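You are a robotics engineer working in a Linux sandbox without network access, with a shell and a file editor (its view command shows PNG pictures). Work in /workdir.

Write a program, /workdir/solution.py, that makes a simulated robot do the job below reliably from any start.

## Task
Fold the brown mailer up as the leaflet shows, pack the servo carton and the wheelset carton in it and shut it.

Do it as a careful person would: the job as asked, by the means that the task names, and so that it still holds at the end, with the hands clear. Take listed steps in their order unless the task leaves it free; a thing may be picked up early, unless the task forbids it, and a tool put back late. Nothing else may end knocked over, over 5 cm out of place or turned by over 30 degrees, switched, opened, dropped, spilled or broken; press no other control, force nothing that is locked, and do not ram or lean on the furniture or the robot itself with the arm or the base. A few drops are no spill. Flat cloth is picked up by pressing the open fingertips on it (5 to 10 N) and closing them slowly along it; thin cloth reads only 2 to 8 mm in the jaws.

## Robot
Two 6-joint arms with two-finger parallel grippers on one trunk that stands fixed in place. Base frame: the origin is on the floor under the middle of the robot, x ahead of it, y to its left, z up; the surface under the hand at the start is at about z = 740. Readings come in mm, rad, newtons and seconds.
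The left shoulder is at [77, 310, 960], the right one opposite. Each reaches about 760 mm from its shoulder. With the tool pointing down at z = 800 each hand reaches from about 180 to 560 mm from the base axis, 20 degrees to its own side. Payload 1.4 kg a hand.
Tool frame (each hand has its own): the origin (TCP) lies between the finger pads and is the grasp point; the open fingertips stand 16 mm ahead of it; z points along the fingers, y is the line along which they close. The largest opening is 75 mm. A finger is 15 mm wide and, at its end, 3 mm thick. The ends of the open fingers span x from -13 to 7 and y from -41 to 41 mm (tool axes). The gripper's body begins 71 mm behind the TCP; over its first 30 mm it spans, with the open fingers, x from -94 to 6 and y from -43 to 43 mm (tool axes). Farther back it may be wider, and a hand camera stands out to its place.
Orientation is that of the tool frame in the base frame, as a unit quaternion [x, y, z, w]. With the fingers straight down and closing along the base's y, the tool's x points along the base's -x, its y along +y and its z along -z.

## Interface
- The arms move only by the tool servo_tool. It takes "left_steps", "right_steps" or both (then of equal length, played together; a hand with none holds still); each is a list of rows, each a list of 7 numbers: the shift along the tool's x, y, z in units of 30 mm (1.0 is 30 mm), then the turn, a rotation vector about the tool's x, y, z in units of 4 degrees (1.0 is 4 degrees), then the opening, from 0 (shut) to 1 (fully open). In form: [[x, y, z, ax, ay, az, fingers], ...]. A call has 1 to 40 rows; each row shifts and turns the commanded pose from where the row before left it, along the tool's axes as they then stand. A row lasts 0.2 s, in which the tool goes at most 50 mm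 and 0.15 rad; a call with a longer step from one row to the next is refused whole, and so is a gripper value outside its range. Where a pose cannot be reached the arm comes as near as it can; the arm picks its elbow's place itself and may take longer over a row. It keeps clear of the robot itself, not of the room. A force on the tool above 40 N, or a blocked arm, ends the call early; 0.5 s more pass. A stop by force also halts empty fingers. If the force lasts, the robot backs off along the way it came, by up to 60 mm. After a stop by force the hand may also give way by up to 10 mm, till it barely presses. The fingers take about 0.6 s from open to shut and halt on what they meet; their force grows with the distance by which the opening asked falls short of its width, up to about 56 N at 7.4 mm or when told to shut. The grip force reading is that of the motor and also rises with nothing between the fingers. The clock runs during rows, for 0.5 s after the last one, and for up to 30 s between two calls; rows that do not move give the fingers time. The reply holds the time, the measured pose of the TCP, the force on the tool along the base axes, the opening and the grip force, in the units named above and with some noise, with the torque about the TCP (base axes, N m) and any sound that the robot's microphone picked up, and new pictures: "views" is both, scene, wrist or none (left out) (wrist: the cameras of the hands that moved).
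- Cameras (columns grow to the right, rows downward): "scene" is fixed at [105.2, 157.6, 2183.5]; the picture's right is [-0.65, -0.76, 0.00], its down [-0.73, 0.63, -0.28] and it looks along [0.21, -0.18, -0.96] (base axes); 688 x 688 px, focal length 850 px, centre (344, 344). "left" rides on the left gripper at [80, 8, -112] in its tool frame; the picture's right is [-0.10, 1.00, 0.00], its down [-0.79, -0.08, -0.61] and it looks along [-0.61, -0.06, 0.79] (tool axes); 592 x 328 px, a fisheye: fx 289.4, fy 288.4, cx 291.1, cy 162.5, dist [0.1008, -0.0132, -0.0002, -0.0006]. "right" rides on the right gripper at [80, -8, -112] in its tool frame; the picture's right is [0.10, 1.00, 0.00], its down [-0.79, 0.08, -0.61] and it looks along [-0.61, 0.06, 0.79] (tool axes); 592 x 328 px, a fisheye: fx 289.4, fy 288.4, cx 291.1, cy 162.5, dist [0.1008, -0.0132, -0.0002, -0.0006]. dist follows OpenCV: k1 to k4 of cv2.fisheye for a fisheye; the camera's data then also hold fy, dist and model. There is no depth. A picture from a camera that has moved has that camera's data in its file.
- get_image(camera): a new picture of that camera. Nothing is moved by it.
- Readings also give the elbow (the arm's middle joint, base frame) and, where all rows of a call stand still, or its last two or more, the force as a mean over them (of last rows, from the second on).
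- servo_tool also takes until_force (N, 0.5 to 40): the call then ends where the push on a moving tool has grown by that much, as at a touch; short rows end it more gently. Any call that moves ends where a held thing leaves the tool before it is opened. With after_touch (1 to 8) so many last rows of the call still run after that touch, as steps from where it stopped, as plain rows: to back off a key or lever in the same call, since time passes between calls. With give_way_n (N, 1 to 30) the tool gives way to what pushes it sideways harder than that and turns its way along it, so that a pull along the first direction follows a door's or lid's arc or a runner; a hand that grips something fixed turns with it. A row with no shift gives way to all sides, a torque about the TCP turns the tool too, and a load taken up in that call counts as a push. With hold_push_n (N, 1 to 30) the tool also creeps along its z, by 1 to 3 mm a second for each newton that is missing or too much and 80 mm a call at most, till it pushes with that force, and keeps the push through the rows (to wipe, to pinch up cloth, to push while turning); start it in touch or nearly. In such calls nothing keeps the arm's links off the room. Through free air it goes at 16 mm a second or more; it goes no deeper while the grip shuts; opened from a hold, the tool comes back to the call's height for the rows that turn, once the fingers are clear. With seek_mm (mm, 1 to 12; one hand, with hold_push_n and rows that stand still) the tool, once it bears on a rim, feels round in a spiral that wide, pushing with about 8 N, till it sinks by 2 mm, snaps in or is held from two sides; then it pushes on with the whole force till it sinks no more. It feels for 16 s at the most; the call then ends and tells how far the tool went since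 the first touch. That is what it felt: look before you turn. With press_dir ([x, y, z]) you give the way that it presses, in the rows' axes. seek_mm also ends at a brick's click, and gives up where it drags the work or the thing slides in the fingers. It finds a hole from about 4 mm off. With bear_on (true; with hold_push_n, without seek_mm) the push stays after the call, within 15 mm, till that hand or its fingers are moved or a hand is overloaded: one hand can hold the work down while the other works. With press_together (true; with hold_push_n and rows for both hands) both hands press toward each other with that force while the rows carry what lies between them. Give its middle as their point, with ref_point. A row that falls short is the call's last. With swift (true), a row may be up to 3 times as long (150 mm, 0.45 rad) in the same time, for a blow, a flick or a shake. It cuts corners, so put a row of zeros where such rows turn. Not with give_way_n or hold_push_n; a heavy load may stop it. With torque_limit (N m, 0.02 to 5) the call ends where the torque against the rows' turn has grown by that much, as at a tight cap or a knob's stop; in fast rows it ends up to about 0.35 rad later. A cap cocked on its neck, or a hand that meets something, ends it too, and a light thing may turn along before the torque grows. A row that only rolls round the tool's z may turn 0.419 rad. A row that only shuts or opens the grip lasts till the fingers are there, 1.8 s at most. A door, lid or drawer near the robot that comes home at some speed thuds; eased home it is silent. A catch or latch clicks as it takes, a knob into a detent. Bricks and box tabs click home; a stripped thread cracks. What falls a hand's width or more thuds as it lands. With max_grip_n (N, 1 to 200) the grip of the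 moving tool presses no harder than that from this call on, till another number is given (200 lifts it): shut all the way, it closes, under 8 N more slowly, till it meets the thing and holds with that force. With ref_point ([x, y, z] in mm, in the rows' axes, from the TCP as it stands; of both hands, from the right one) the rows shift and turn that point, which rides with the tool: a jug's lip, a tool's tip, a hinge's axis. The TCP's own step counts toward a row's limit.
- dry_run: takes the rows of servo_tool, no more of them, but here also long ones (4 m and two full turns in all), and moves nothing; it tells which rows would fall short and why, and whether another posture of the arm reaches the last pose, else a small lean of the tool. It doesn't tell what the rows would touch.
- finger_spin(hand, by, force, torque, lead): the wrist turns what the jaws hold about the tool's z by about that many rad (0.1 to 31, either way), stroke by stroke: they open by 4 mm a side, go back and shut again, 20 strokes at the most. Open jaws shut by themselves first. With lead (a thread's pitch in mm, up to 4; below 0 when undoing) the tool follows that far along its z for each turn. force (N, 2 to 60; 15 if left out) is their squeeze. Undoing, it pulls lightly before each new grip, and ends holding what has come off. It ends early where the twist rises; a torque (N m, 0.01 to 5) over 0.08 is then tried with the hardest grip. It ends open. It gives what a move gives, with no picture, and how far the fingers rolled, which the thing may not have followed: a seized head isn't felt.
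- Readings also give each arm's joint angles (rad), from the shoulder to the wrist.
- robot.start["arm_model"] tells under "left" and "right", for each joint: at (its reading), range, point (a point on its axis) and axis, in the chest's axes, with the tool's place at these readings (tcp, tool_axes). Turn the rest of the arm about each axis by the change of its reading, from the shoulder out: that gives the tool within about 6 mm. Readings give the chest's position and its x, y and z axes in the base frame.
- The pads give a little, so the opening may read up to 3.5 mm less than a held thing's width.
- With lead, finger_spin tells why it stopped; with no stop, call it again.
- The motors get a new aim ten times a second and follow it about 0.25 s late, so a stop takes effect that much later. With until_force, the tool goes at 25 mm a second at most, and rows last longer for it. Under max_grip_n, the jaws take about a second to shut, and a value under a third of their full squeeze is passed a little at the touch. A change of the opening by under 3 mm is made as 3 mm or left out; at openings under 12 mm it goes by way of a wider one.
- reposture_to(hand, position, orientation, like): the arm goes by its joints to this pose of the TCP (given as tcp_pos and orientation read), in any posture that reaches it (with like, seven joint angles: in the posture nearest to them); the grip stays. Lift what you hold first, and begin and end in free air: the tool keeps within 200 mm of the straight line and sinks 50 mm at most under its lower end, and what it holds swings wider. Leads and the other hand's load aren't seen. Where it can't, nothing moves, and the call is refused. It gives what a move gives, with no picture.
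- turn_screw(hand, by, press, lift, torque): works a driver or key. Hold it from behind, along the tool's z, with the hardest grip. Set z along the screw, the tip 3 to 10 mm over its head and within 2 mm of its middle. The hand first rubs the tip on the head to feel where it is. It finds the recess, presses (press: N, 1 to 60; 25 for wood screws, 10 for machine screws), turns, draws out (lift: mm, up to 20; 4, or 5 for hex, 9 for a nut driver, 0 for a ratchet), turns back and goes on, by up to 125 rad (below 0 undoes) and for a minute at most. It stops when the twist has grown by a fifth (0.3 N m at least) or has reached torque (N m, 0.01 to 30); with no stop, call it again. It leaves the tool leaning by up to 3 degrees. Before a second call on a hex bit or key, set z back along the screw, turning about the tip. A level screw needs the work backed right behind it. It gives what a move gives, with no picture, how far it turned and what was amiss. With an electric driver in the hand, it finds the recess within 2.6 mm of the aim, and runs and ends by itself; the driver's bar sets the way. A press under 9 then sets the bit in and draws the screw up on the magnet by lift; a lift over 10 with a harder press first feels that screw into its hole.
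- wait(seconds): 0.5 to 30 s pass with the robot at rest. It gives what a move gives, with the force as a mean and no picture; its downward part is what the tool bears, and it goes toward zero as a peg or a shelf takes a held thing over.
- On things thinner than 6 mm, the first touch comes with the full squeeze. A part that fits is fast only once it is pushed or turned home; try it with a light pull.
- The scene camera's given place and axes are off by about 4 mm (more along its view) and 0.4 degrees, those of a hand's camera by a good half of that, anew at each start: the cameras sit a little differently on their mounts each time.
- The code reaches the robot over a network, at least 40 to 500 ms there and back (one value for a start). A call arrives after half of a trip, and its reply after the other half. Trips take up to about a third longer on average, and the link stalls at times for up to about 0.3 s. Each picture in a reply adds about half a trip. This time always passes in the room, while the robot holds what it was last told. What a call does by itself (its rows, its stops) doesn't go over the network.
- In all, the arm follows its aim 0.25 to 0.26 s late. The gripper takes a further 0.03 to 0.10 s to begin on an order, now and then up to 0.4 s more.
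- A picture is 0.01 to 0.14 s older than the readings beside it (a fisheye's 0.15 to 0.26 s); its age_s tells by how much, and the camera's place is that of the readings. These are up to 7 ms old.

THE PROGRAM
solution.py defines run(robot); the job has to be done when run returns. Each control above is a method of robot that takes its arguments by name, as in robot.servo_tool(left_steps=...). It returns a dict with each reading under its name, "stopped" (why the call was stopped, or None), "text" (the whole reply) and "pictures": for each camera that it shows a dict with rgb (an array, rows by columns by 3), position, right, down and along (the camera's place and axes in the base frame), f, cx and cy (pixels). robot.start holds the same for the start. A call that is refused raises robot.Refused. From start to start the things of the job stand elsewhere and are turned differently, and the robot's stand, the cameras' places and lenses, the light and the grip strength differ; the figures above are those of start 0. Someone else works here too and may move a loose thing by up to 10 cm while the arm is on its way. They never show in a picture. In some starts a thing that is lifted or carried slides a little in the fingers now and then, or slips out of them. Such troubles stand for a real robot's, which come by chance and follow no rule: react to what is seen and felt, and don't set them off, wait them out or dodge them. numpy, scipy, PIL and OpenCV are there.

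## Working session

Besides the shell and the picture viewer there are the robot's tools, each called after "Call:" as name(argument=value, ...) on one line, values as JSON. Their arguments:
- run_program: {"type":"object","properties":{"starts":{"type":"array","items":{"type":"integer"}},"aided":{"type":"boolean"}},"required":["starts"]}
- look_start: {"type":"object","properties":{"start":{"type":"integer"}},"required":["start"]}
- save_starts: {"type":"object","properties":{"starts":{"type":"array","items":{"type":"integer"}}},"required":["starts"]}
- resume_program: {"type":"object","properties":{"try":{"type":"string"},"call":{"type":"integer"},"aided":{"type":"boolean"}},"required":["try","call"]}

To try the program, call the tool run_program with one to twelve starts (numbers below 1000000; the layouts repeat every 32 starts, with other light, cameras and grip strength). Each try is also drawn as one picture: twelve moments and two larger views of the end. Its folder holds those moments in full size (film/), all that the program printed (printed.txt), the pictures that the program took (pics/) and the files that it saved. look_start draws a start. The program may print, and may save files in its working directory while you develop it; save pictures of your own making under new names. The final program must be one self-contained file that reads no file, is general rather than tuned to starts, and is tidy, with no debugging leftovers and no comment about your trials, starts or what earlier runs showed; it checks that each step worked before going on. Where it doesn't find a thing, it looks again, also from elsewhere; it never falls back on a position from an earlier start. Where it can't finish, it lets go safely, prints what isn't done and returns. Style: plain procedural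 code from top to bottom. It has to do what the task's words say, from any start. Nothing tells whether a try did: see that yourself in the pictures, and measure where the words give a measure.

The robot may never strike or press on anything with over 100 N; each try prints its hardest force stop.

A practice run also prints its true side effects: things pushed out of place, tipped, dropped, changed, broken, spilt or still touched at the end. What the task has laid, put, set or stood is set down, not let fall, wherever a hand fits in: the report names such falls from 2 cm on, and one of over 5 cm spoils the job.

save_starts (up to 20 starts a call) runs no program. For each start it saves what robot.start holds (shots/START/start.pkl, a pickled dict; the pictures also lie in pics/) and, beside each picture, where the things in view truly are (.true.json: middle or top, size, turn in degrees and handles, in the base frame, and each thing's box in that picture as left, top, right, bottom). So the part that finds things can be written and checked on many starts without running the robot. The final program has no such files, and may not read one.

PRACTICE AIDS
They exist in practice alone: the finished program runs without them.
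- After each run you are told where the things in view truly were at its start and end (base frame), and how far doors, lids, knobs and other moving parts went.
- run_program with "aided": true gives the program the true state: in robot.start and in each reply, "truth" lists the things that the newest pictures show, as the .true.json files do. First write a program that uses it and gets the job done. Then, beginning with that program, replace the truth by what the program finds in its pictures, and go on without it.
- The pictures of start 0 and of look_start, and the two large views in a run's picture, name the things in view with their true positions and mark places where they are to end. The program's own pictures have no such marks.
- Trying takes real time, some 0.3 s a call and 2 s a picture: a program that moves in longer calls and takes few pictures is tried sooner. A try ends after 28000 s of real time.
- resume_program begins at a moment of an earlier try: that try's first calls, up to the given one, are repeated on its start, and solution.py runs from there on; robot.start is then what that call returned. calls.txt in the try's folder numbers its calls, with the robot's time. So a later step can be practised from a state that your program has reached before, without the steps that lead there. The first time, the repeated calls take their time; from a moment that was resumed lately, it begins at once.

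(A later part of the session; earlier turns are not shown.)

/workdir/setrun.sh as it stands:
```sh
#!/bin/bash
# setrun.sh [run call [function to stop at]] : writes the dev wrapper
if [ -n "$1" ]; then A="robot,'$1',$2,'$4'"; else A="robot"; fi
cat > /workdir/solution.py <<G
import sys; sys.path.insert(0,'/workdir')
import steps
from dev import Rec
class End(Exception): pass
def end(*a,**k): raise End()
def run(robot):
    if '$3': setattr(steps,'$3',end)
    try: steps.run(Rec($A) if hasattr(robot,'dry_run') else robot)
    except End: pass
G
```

View /workdir/v/a.png

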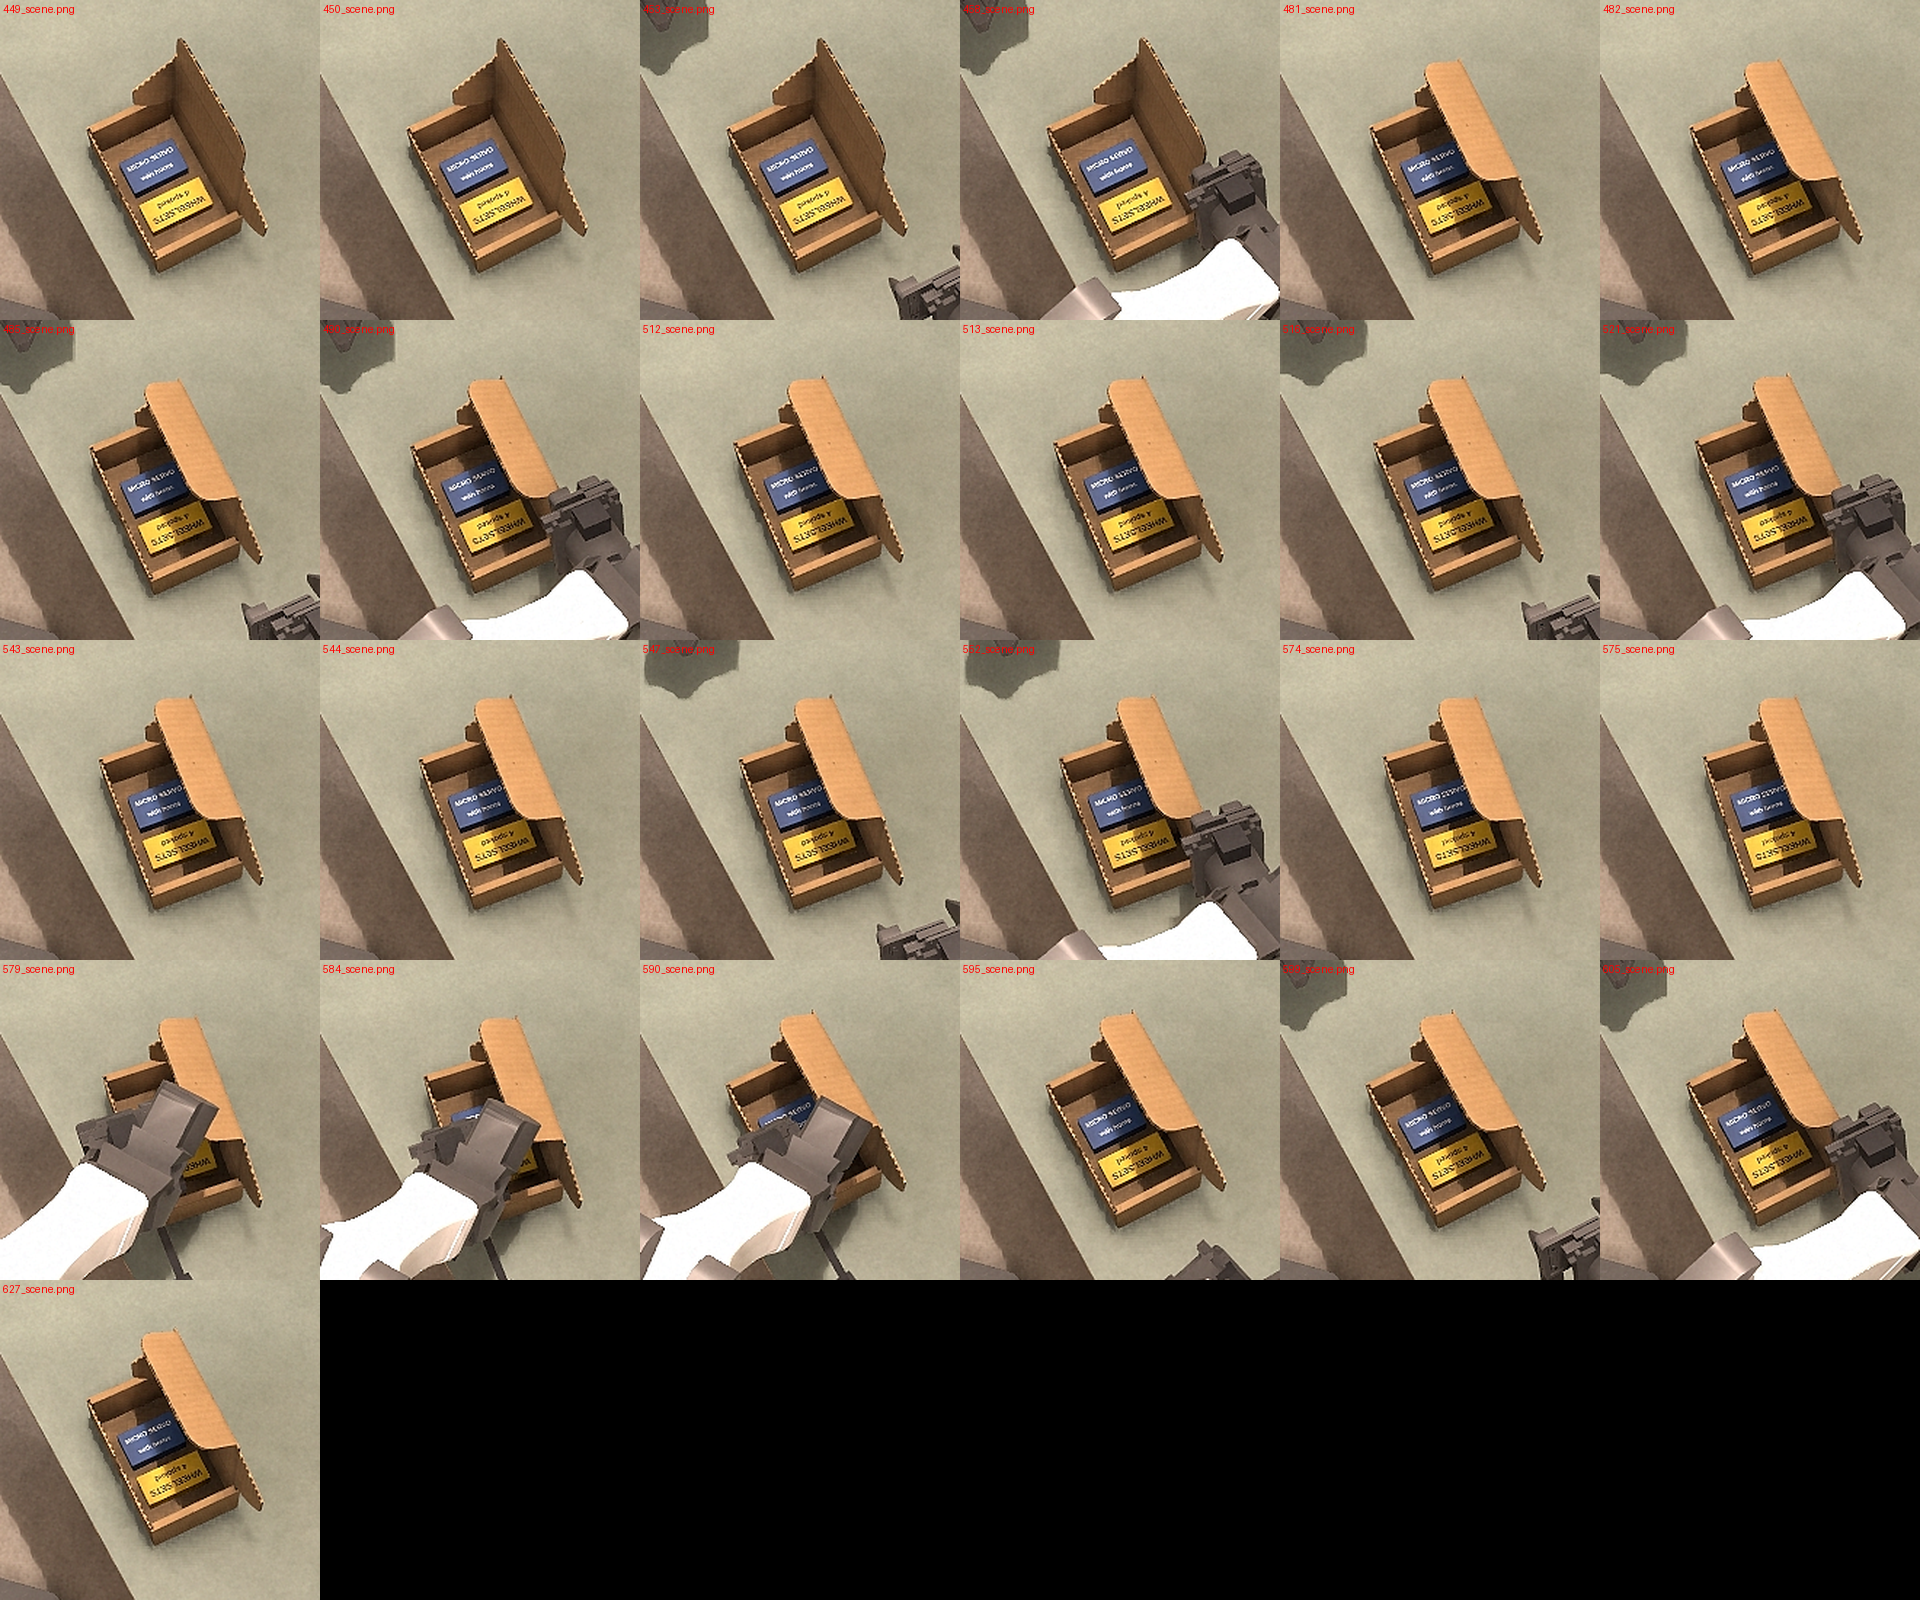

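View /workdir/v/b.png

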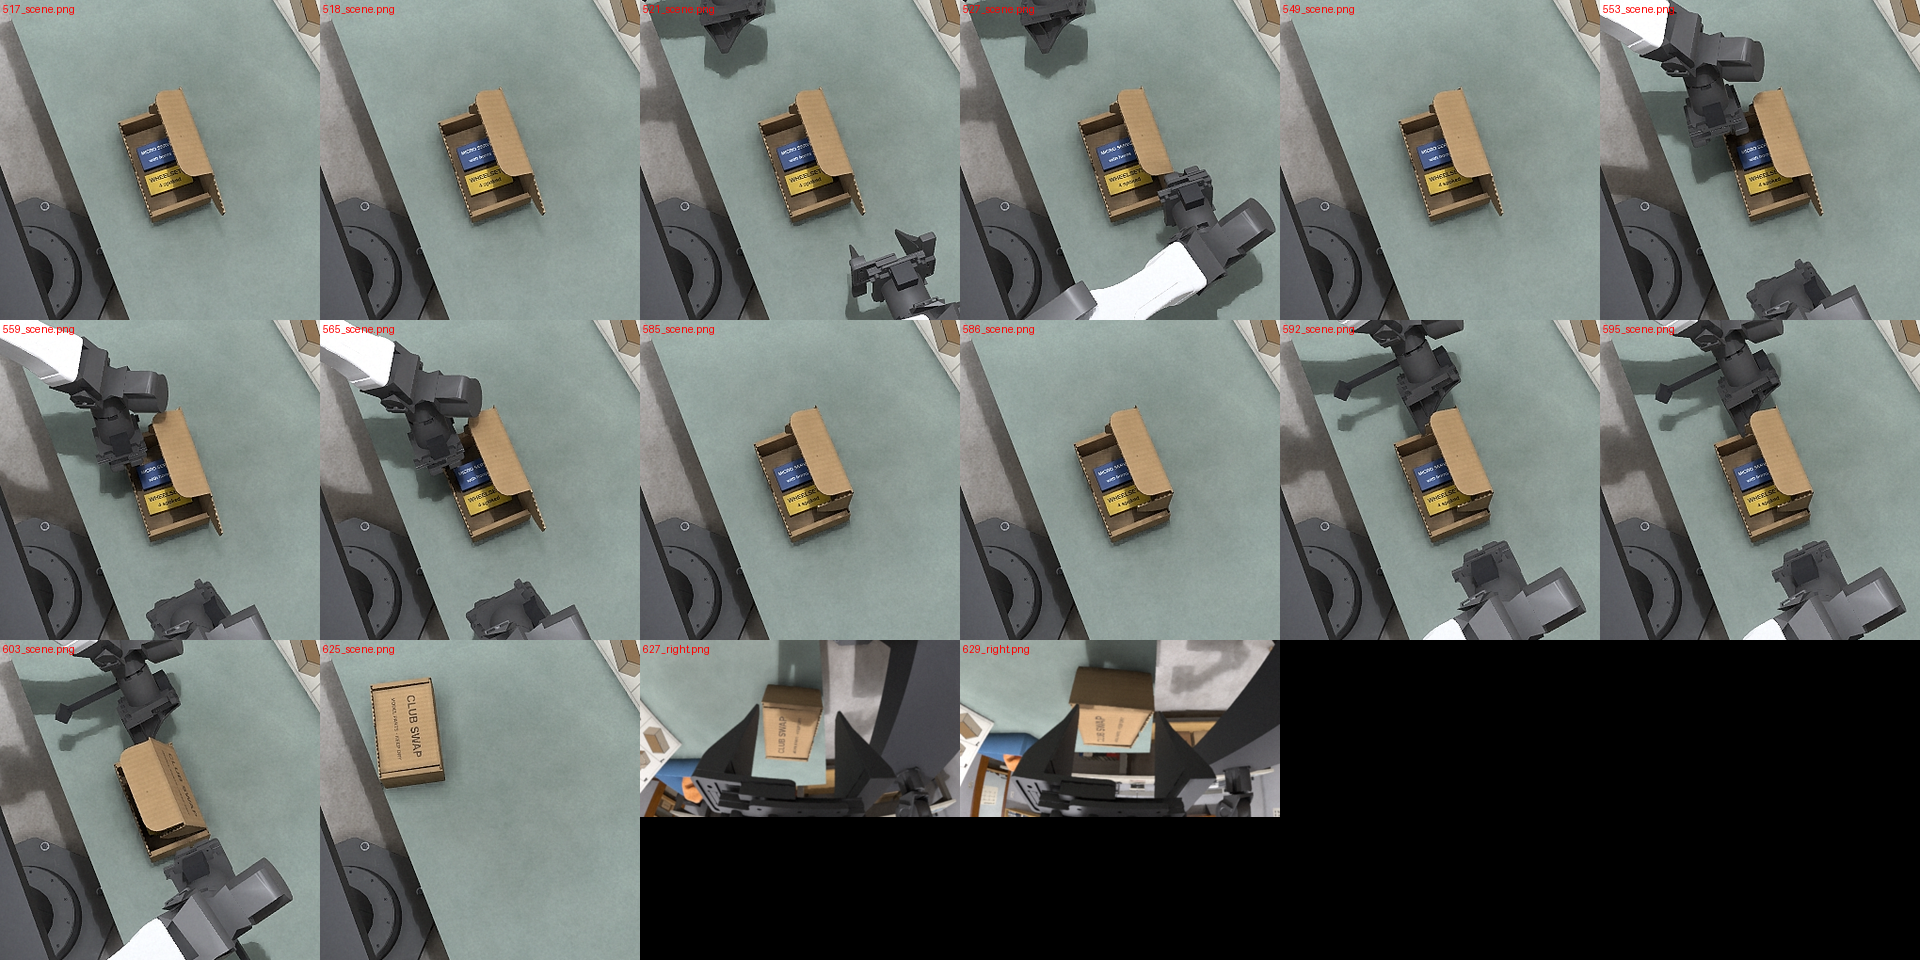

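```bash
cd /workdir && ./setrun.sh && for r in runs/07[2-7]*/; do [ -f $r/notes.txt ] && { echo "== $r"; grep -A14 "clamped" $r/notes.txt | grep "^[0-9]* [0-9]* 116 polar\|flap polar" | cut -c1-140; }; done
```

```text
== runs/072_start1/
442 988 116 polar 106 52 short [-7.5  1.3  1.8] lag 2 lead [ 0.  -5.8 -0.5] give [ 3.3 -1.2 -0. ]
443 995 flap polar 106 50 l [  4.7  -3.8 157.2] f [1.2 1.3 0.2]
== runs/072_start3/
474 990 116 polar 107 49 short [-6.5  0.5  3.1] lag 1 lead [ 0.  -6.7  2.4] give [ 2.4 -1.  -0.1]
475 997 flap polar 109 49 l [  6.6  -2.3 155.4] f [ 1.8 -0.4 -2.4]
== runs/072_start4/
454 977 116 polar 109 45 short [-3.9 -0.7  1.5] lag -1 lead [ 0.  -5.2  1.7] give [ 1.2 -0.3  0.2]
455 984 flap polar 109 44 l [ 11.5  -3.6 156.7] f [ 1.2  0.1 -1.9]
== runs/072_start5/
450 843 116 polar 106 48 short [-5.6  0.9  2. ] lag 1 lead [ 0.  -5.6 -0. ] give [ 2.  -1.  -0.4]
451 850 flap polar 107 47 l [  8.3  -2.5 157.1] f [ 1.2  0.7 -0.6]
== runs/072_start6/
447 920 116 polar 107 47 short [-5.1  0.8  2.4] lag 1 lead [ 0.  -7.2  1.4] give [ 1.3 -0.8 -0.4]
448 926 flap polar 108 47 l [  8.4  -2.7 156.9] f [0.8 1.2 0.2]
== runs/072_start7/
477 1038 116 polar 107 53 short [-8.4  1.   3.5] lag 1 lead [ 0.  -7.5  2.1] give [ 3.5 -1.5 -0.9]
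478 1045 flap polar 109 52 l [  3.6  -0.3 154.2] f [ 1.2  0.5 -0.7]
== runs/073_start1/
442 988 116 polar 106 52 short [-7.5  1.3  1.8] lag 2 lead [ 0.  -5.8 -0.5] give [ 3.3 -1.2 -0. ]
443 995 flap polar 106 50 l [  4.7  -3.8 157.2] f [1.2 1.3 0.2]
== runs/074_start10/
459 914 116 polar 106 46 short [-3.7  1.   2.1] lag 1 lead [ 0.  -5.4  0.6] give [ 2.1 -1.   0.5]
460 921 flap polar 107 46 l [  9.2  -3.4 157.5] f [ 1.4  0.2 -2.5]
== runs/074_start12/
458 874 116 polar 107 53 short [-8.2  0.4  1.6] lag 1 lead [ 0.  -6.3  2.6] give [ 4. -2. -2.]
459 881 flap polar 107 51 l [  3.9  -1.1 156.1] f [ 1.5  0.3 -1.3]
== runs/074_start14/
440 876 116 polar 106 48 short [-4.   0.4  1.2] lag 0 lead [ 0.  -6.5  0.6] give [ 2.8 -2.  -0.9]
441 883 flap polar 105 46 l [  8.5  -2.9 158.8] f [ 1.3  0.4 -1.3]
== runs/074_start15/
== runs/074_start16/
459 1053 116 polar 106 50 short [-7.3  1.9  1.5] lag 2 lead [ 0.  -4.8  1.2] give [ 2.1 -1.2 -0.3]
460 1060 flap polar 108 50 l [  5.4  -3.3 155.9] f [ 1.4  1.  -0.6]
== runs/074_start9/
453 873 116 polar 107 48 short [-5.5  1.2  1.7] lag 1 lead [ 0.  -5.3  1. ] give [ 2.3 -0.6 -0.2]
454 880 flap polar 108 48 l [  7.5  -2.8 156.1] f [ 1.5  0.2 -2. ]
== runs/075_start12/
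== runs/076_start12/
458 892 116 polar 106 49 short [-4.8  1.3  1.6] lag 2 lead [ 0.  -3.9  3.4] give [ 3.2 -1.6 -0.8]
459 899 flap polar 110 49 l [  6.8  -2.4 154.6] f [ 1.3  0.1 -1.3]
== runs/077_start17/
460 875 116 polar 107 50 short [-6.9  0.8  2.2] lag 1 lead [ 0.  -6.8  0.8] give [ 2.1 -1.2  0.5]
461 882 flap polar 107 48 l [  6.9  -3.4 156.7] f [ 1.   0.9 -0.1]
== runs/077_start19/
489 993 116 polar 107 48 short [-5.1  1.4  2.2] lag 2 lead [ 0.  -5.7  0.1] give [ 1.9 -0.3  0.6]
490 1000 flap polar 108 47 l [  8.7  -3.9 156.6] f [ 1.   0.9 -0.5]
== runs/077_start20/
432 842 116 polar 107 48 short [-6.6  1.   1.6] lag 1 lead [ 0.  -7.2  0.1] give [ 1.1 -0.4  0.2]
433 848 flap polar 109 47 l [  8.9  -2.8 155.9] f [ 1.1  0.8 -0.4]
== runs/077_start22/
457 842 116 polar 105 46 short [-4.6  2.2  2.2] lag 3 lead [ 0.  -5.4  1.6] give [ 0.8 -0.6 -0. ]
458 848 flap polar 107 45 l [ 10.4  -3.6 157.7] f [ 1.5  0.1 -1.3]
== runs/077_start23/
455 873 116 polar 106 52 short [-6.1  0.7  2.8] lag 1 lead [ 0.  -3.3  0.1] give [ 4.6 -2.5 -2. ]
456 880 flap polar 109 51 l [  4.4   0.2 154.6] f [ 1.7  0.1 -2.6]
== runs/077_start24/
502 1000 116 polar 106 54 short [-8.7  0.8  2.7] lag 1 lead [ 0.  -6.2  3.2] give [ 4.4 -2.5 -2.7]
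503 1007 flap polar 108 54 l [  1.9   0.3 154.6] f [ 1.6 -0.  -1.6]
```

Call:
run_program(starts=[5031,5027], aided=true)

```text
start 5031: the program ran to its end; ended at 1240 s after 584 calls; force stops 0; side effects: none; picture: runs/082_start5031/film.png
truly, at the start (base frame, mm): brown mailer middle [481.0, -68.0, 741.0], turned -136.0 degrees; servo carton middle [471.0, 208.0, 750.0], turned 70.0 degrees; brown mailer inside top [484.0, -71.0, 743.0], turned -136.0 degrees; wheelset carton middle [485.0, -438.0, 749.0], turned 83.0 degrees; brown mailer right inner wall middle [343.0, -201.0, 741.0], turned to 0.0 degrees (shut 90.0, open 0.0)
truly, at the end (base frame, mm): brown mailer middle [422.0, -10.0, 741.0], turned -94.0 degrees; servo carton middle [422.0, 19.0, 753.0], turned -3.0 degrees
truly, parts that move: brown mailer right inner wall turns from 90 (shut) to 0 (open) degrees: 0 at the start, -0.1 to 112.9 on the way, 91.7 at the end; brown mailer front wall turns from 90 (shut) to 0 (open) degrees: 0 at the start, -0.1 to 136.7 on the way, 89.2 at the end; brown mailer right front ear turns from 90 (shut) to 0 (open) degrees: -0 at the start, -3.9 to 149.7 on the way, 89.5 at the end; brown mailer left front ear turns from 90 (shut) to 0 (open) degrees: -0 at the start, -3.9 to 148.2 on the way, 89.5 at the end; brown mailer right outer wall turns from 90 (shut) to 0 (open) degrees: -0 at the start, -0.6 to 90.4 on the way, 89.6 at the end; brown mailer right wall top turns from 90 (shut) to 0 (open) degrees: 0 at the start, -0.1 to 89.1 on the way, 87.7 at the end; brown mailer left outer wall turns from 90 (shut) to 0 (open) degrees: -0 at the start, -0.2 to 90.4 on the way, 89.6 at the end; brown mailer left wall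 top turns from 90 (shut) to 0 (open) degrees: 0 at the start, -0.7 to 98 on the way, 88.9 at the end
Done: the mailer is folded, packed and shut.

start 5027: the program ran to its end; ended at 1121 s after 550 calls; force stops 0; side effects: none; picture: runs/082_start5027/film.png
truly, at the start (base frame, mm): brown mailer middle [495.0, 23.0, 741.0], turned -131.0 degrees; servo carton middle [496.0, 303.0, 750.0], turned -28.0 degrees; brown mailer inside top [498.0, 20.0, 743.0], turned -131.0 degrees; wheelset carton middle [497.0, -322.0, 749.0], turned -42.0 degrees; brown mailer left front ear middle [502.0, 161.0, 741.0], turned to -0.0 degrees (shut 90.0, open 0.0); brown mailer right inner wall middle [369.0, -122.0, 741.0], turned to 0.0 degrees (shut 90.0, open 0.0)
truly, at the end (base frame, mm): brown mailer middle [429.0, -6.0, 741.0], turned -90.0 degrees; servo carton middle [431.0, 20.0, 753.0], turned 0.0 degrees
truly, parts that move: brown mailer left front ear turns from 90 (shut) to 0 (open) degrees: -0 at the start, -5.1 to 150.7 on the way, 89.5 at the end; brown mailer right inner wall turns from 90 (shut) to 0 (open) degrees: 0 at the start, 0 to 116.5 on the way, 92.4 at the end; brown mailer front wall turns from 90 (shut) to 0 (open) degrees: 0 at the start, 0 to 137.4 on the way, 89.3 at the end; brown mailer right front ear turns from 90 (shut) to 0 (open) degrees: -0 at the start, -5.1 to 153.2 on the way, 89.5 at the end; brown mailer right outer wall turns from 90 (shut) to 0 (open) degrees: -0 at the start, -0 to 90.4 on the way, 89.6 at the end; brown mailer right wall top turns from 90 (shut) to 0 (open) degrees: 0 at the start, 0 to 88.3 on the way, 86.9 at the end; brown mailer left outer wall turns from 90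 (shut) to 0 (open) degrees: -0 at the start, -0 to 90.4 on the way, 89.6 at the end; brown mailer back wall turns from 90 (shut) to 0 (open) degrees: -0 at the start, -0 to 138.3 on the way, 91 at the end
Done: the mailer is folded, packed and shut.
```

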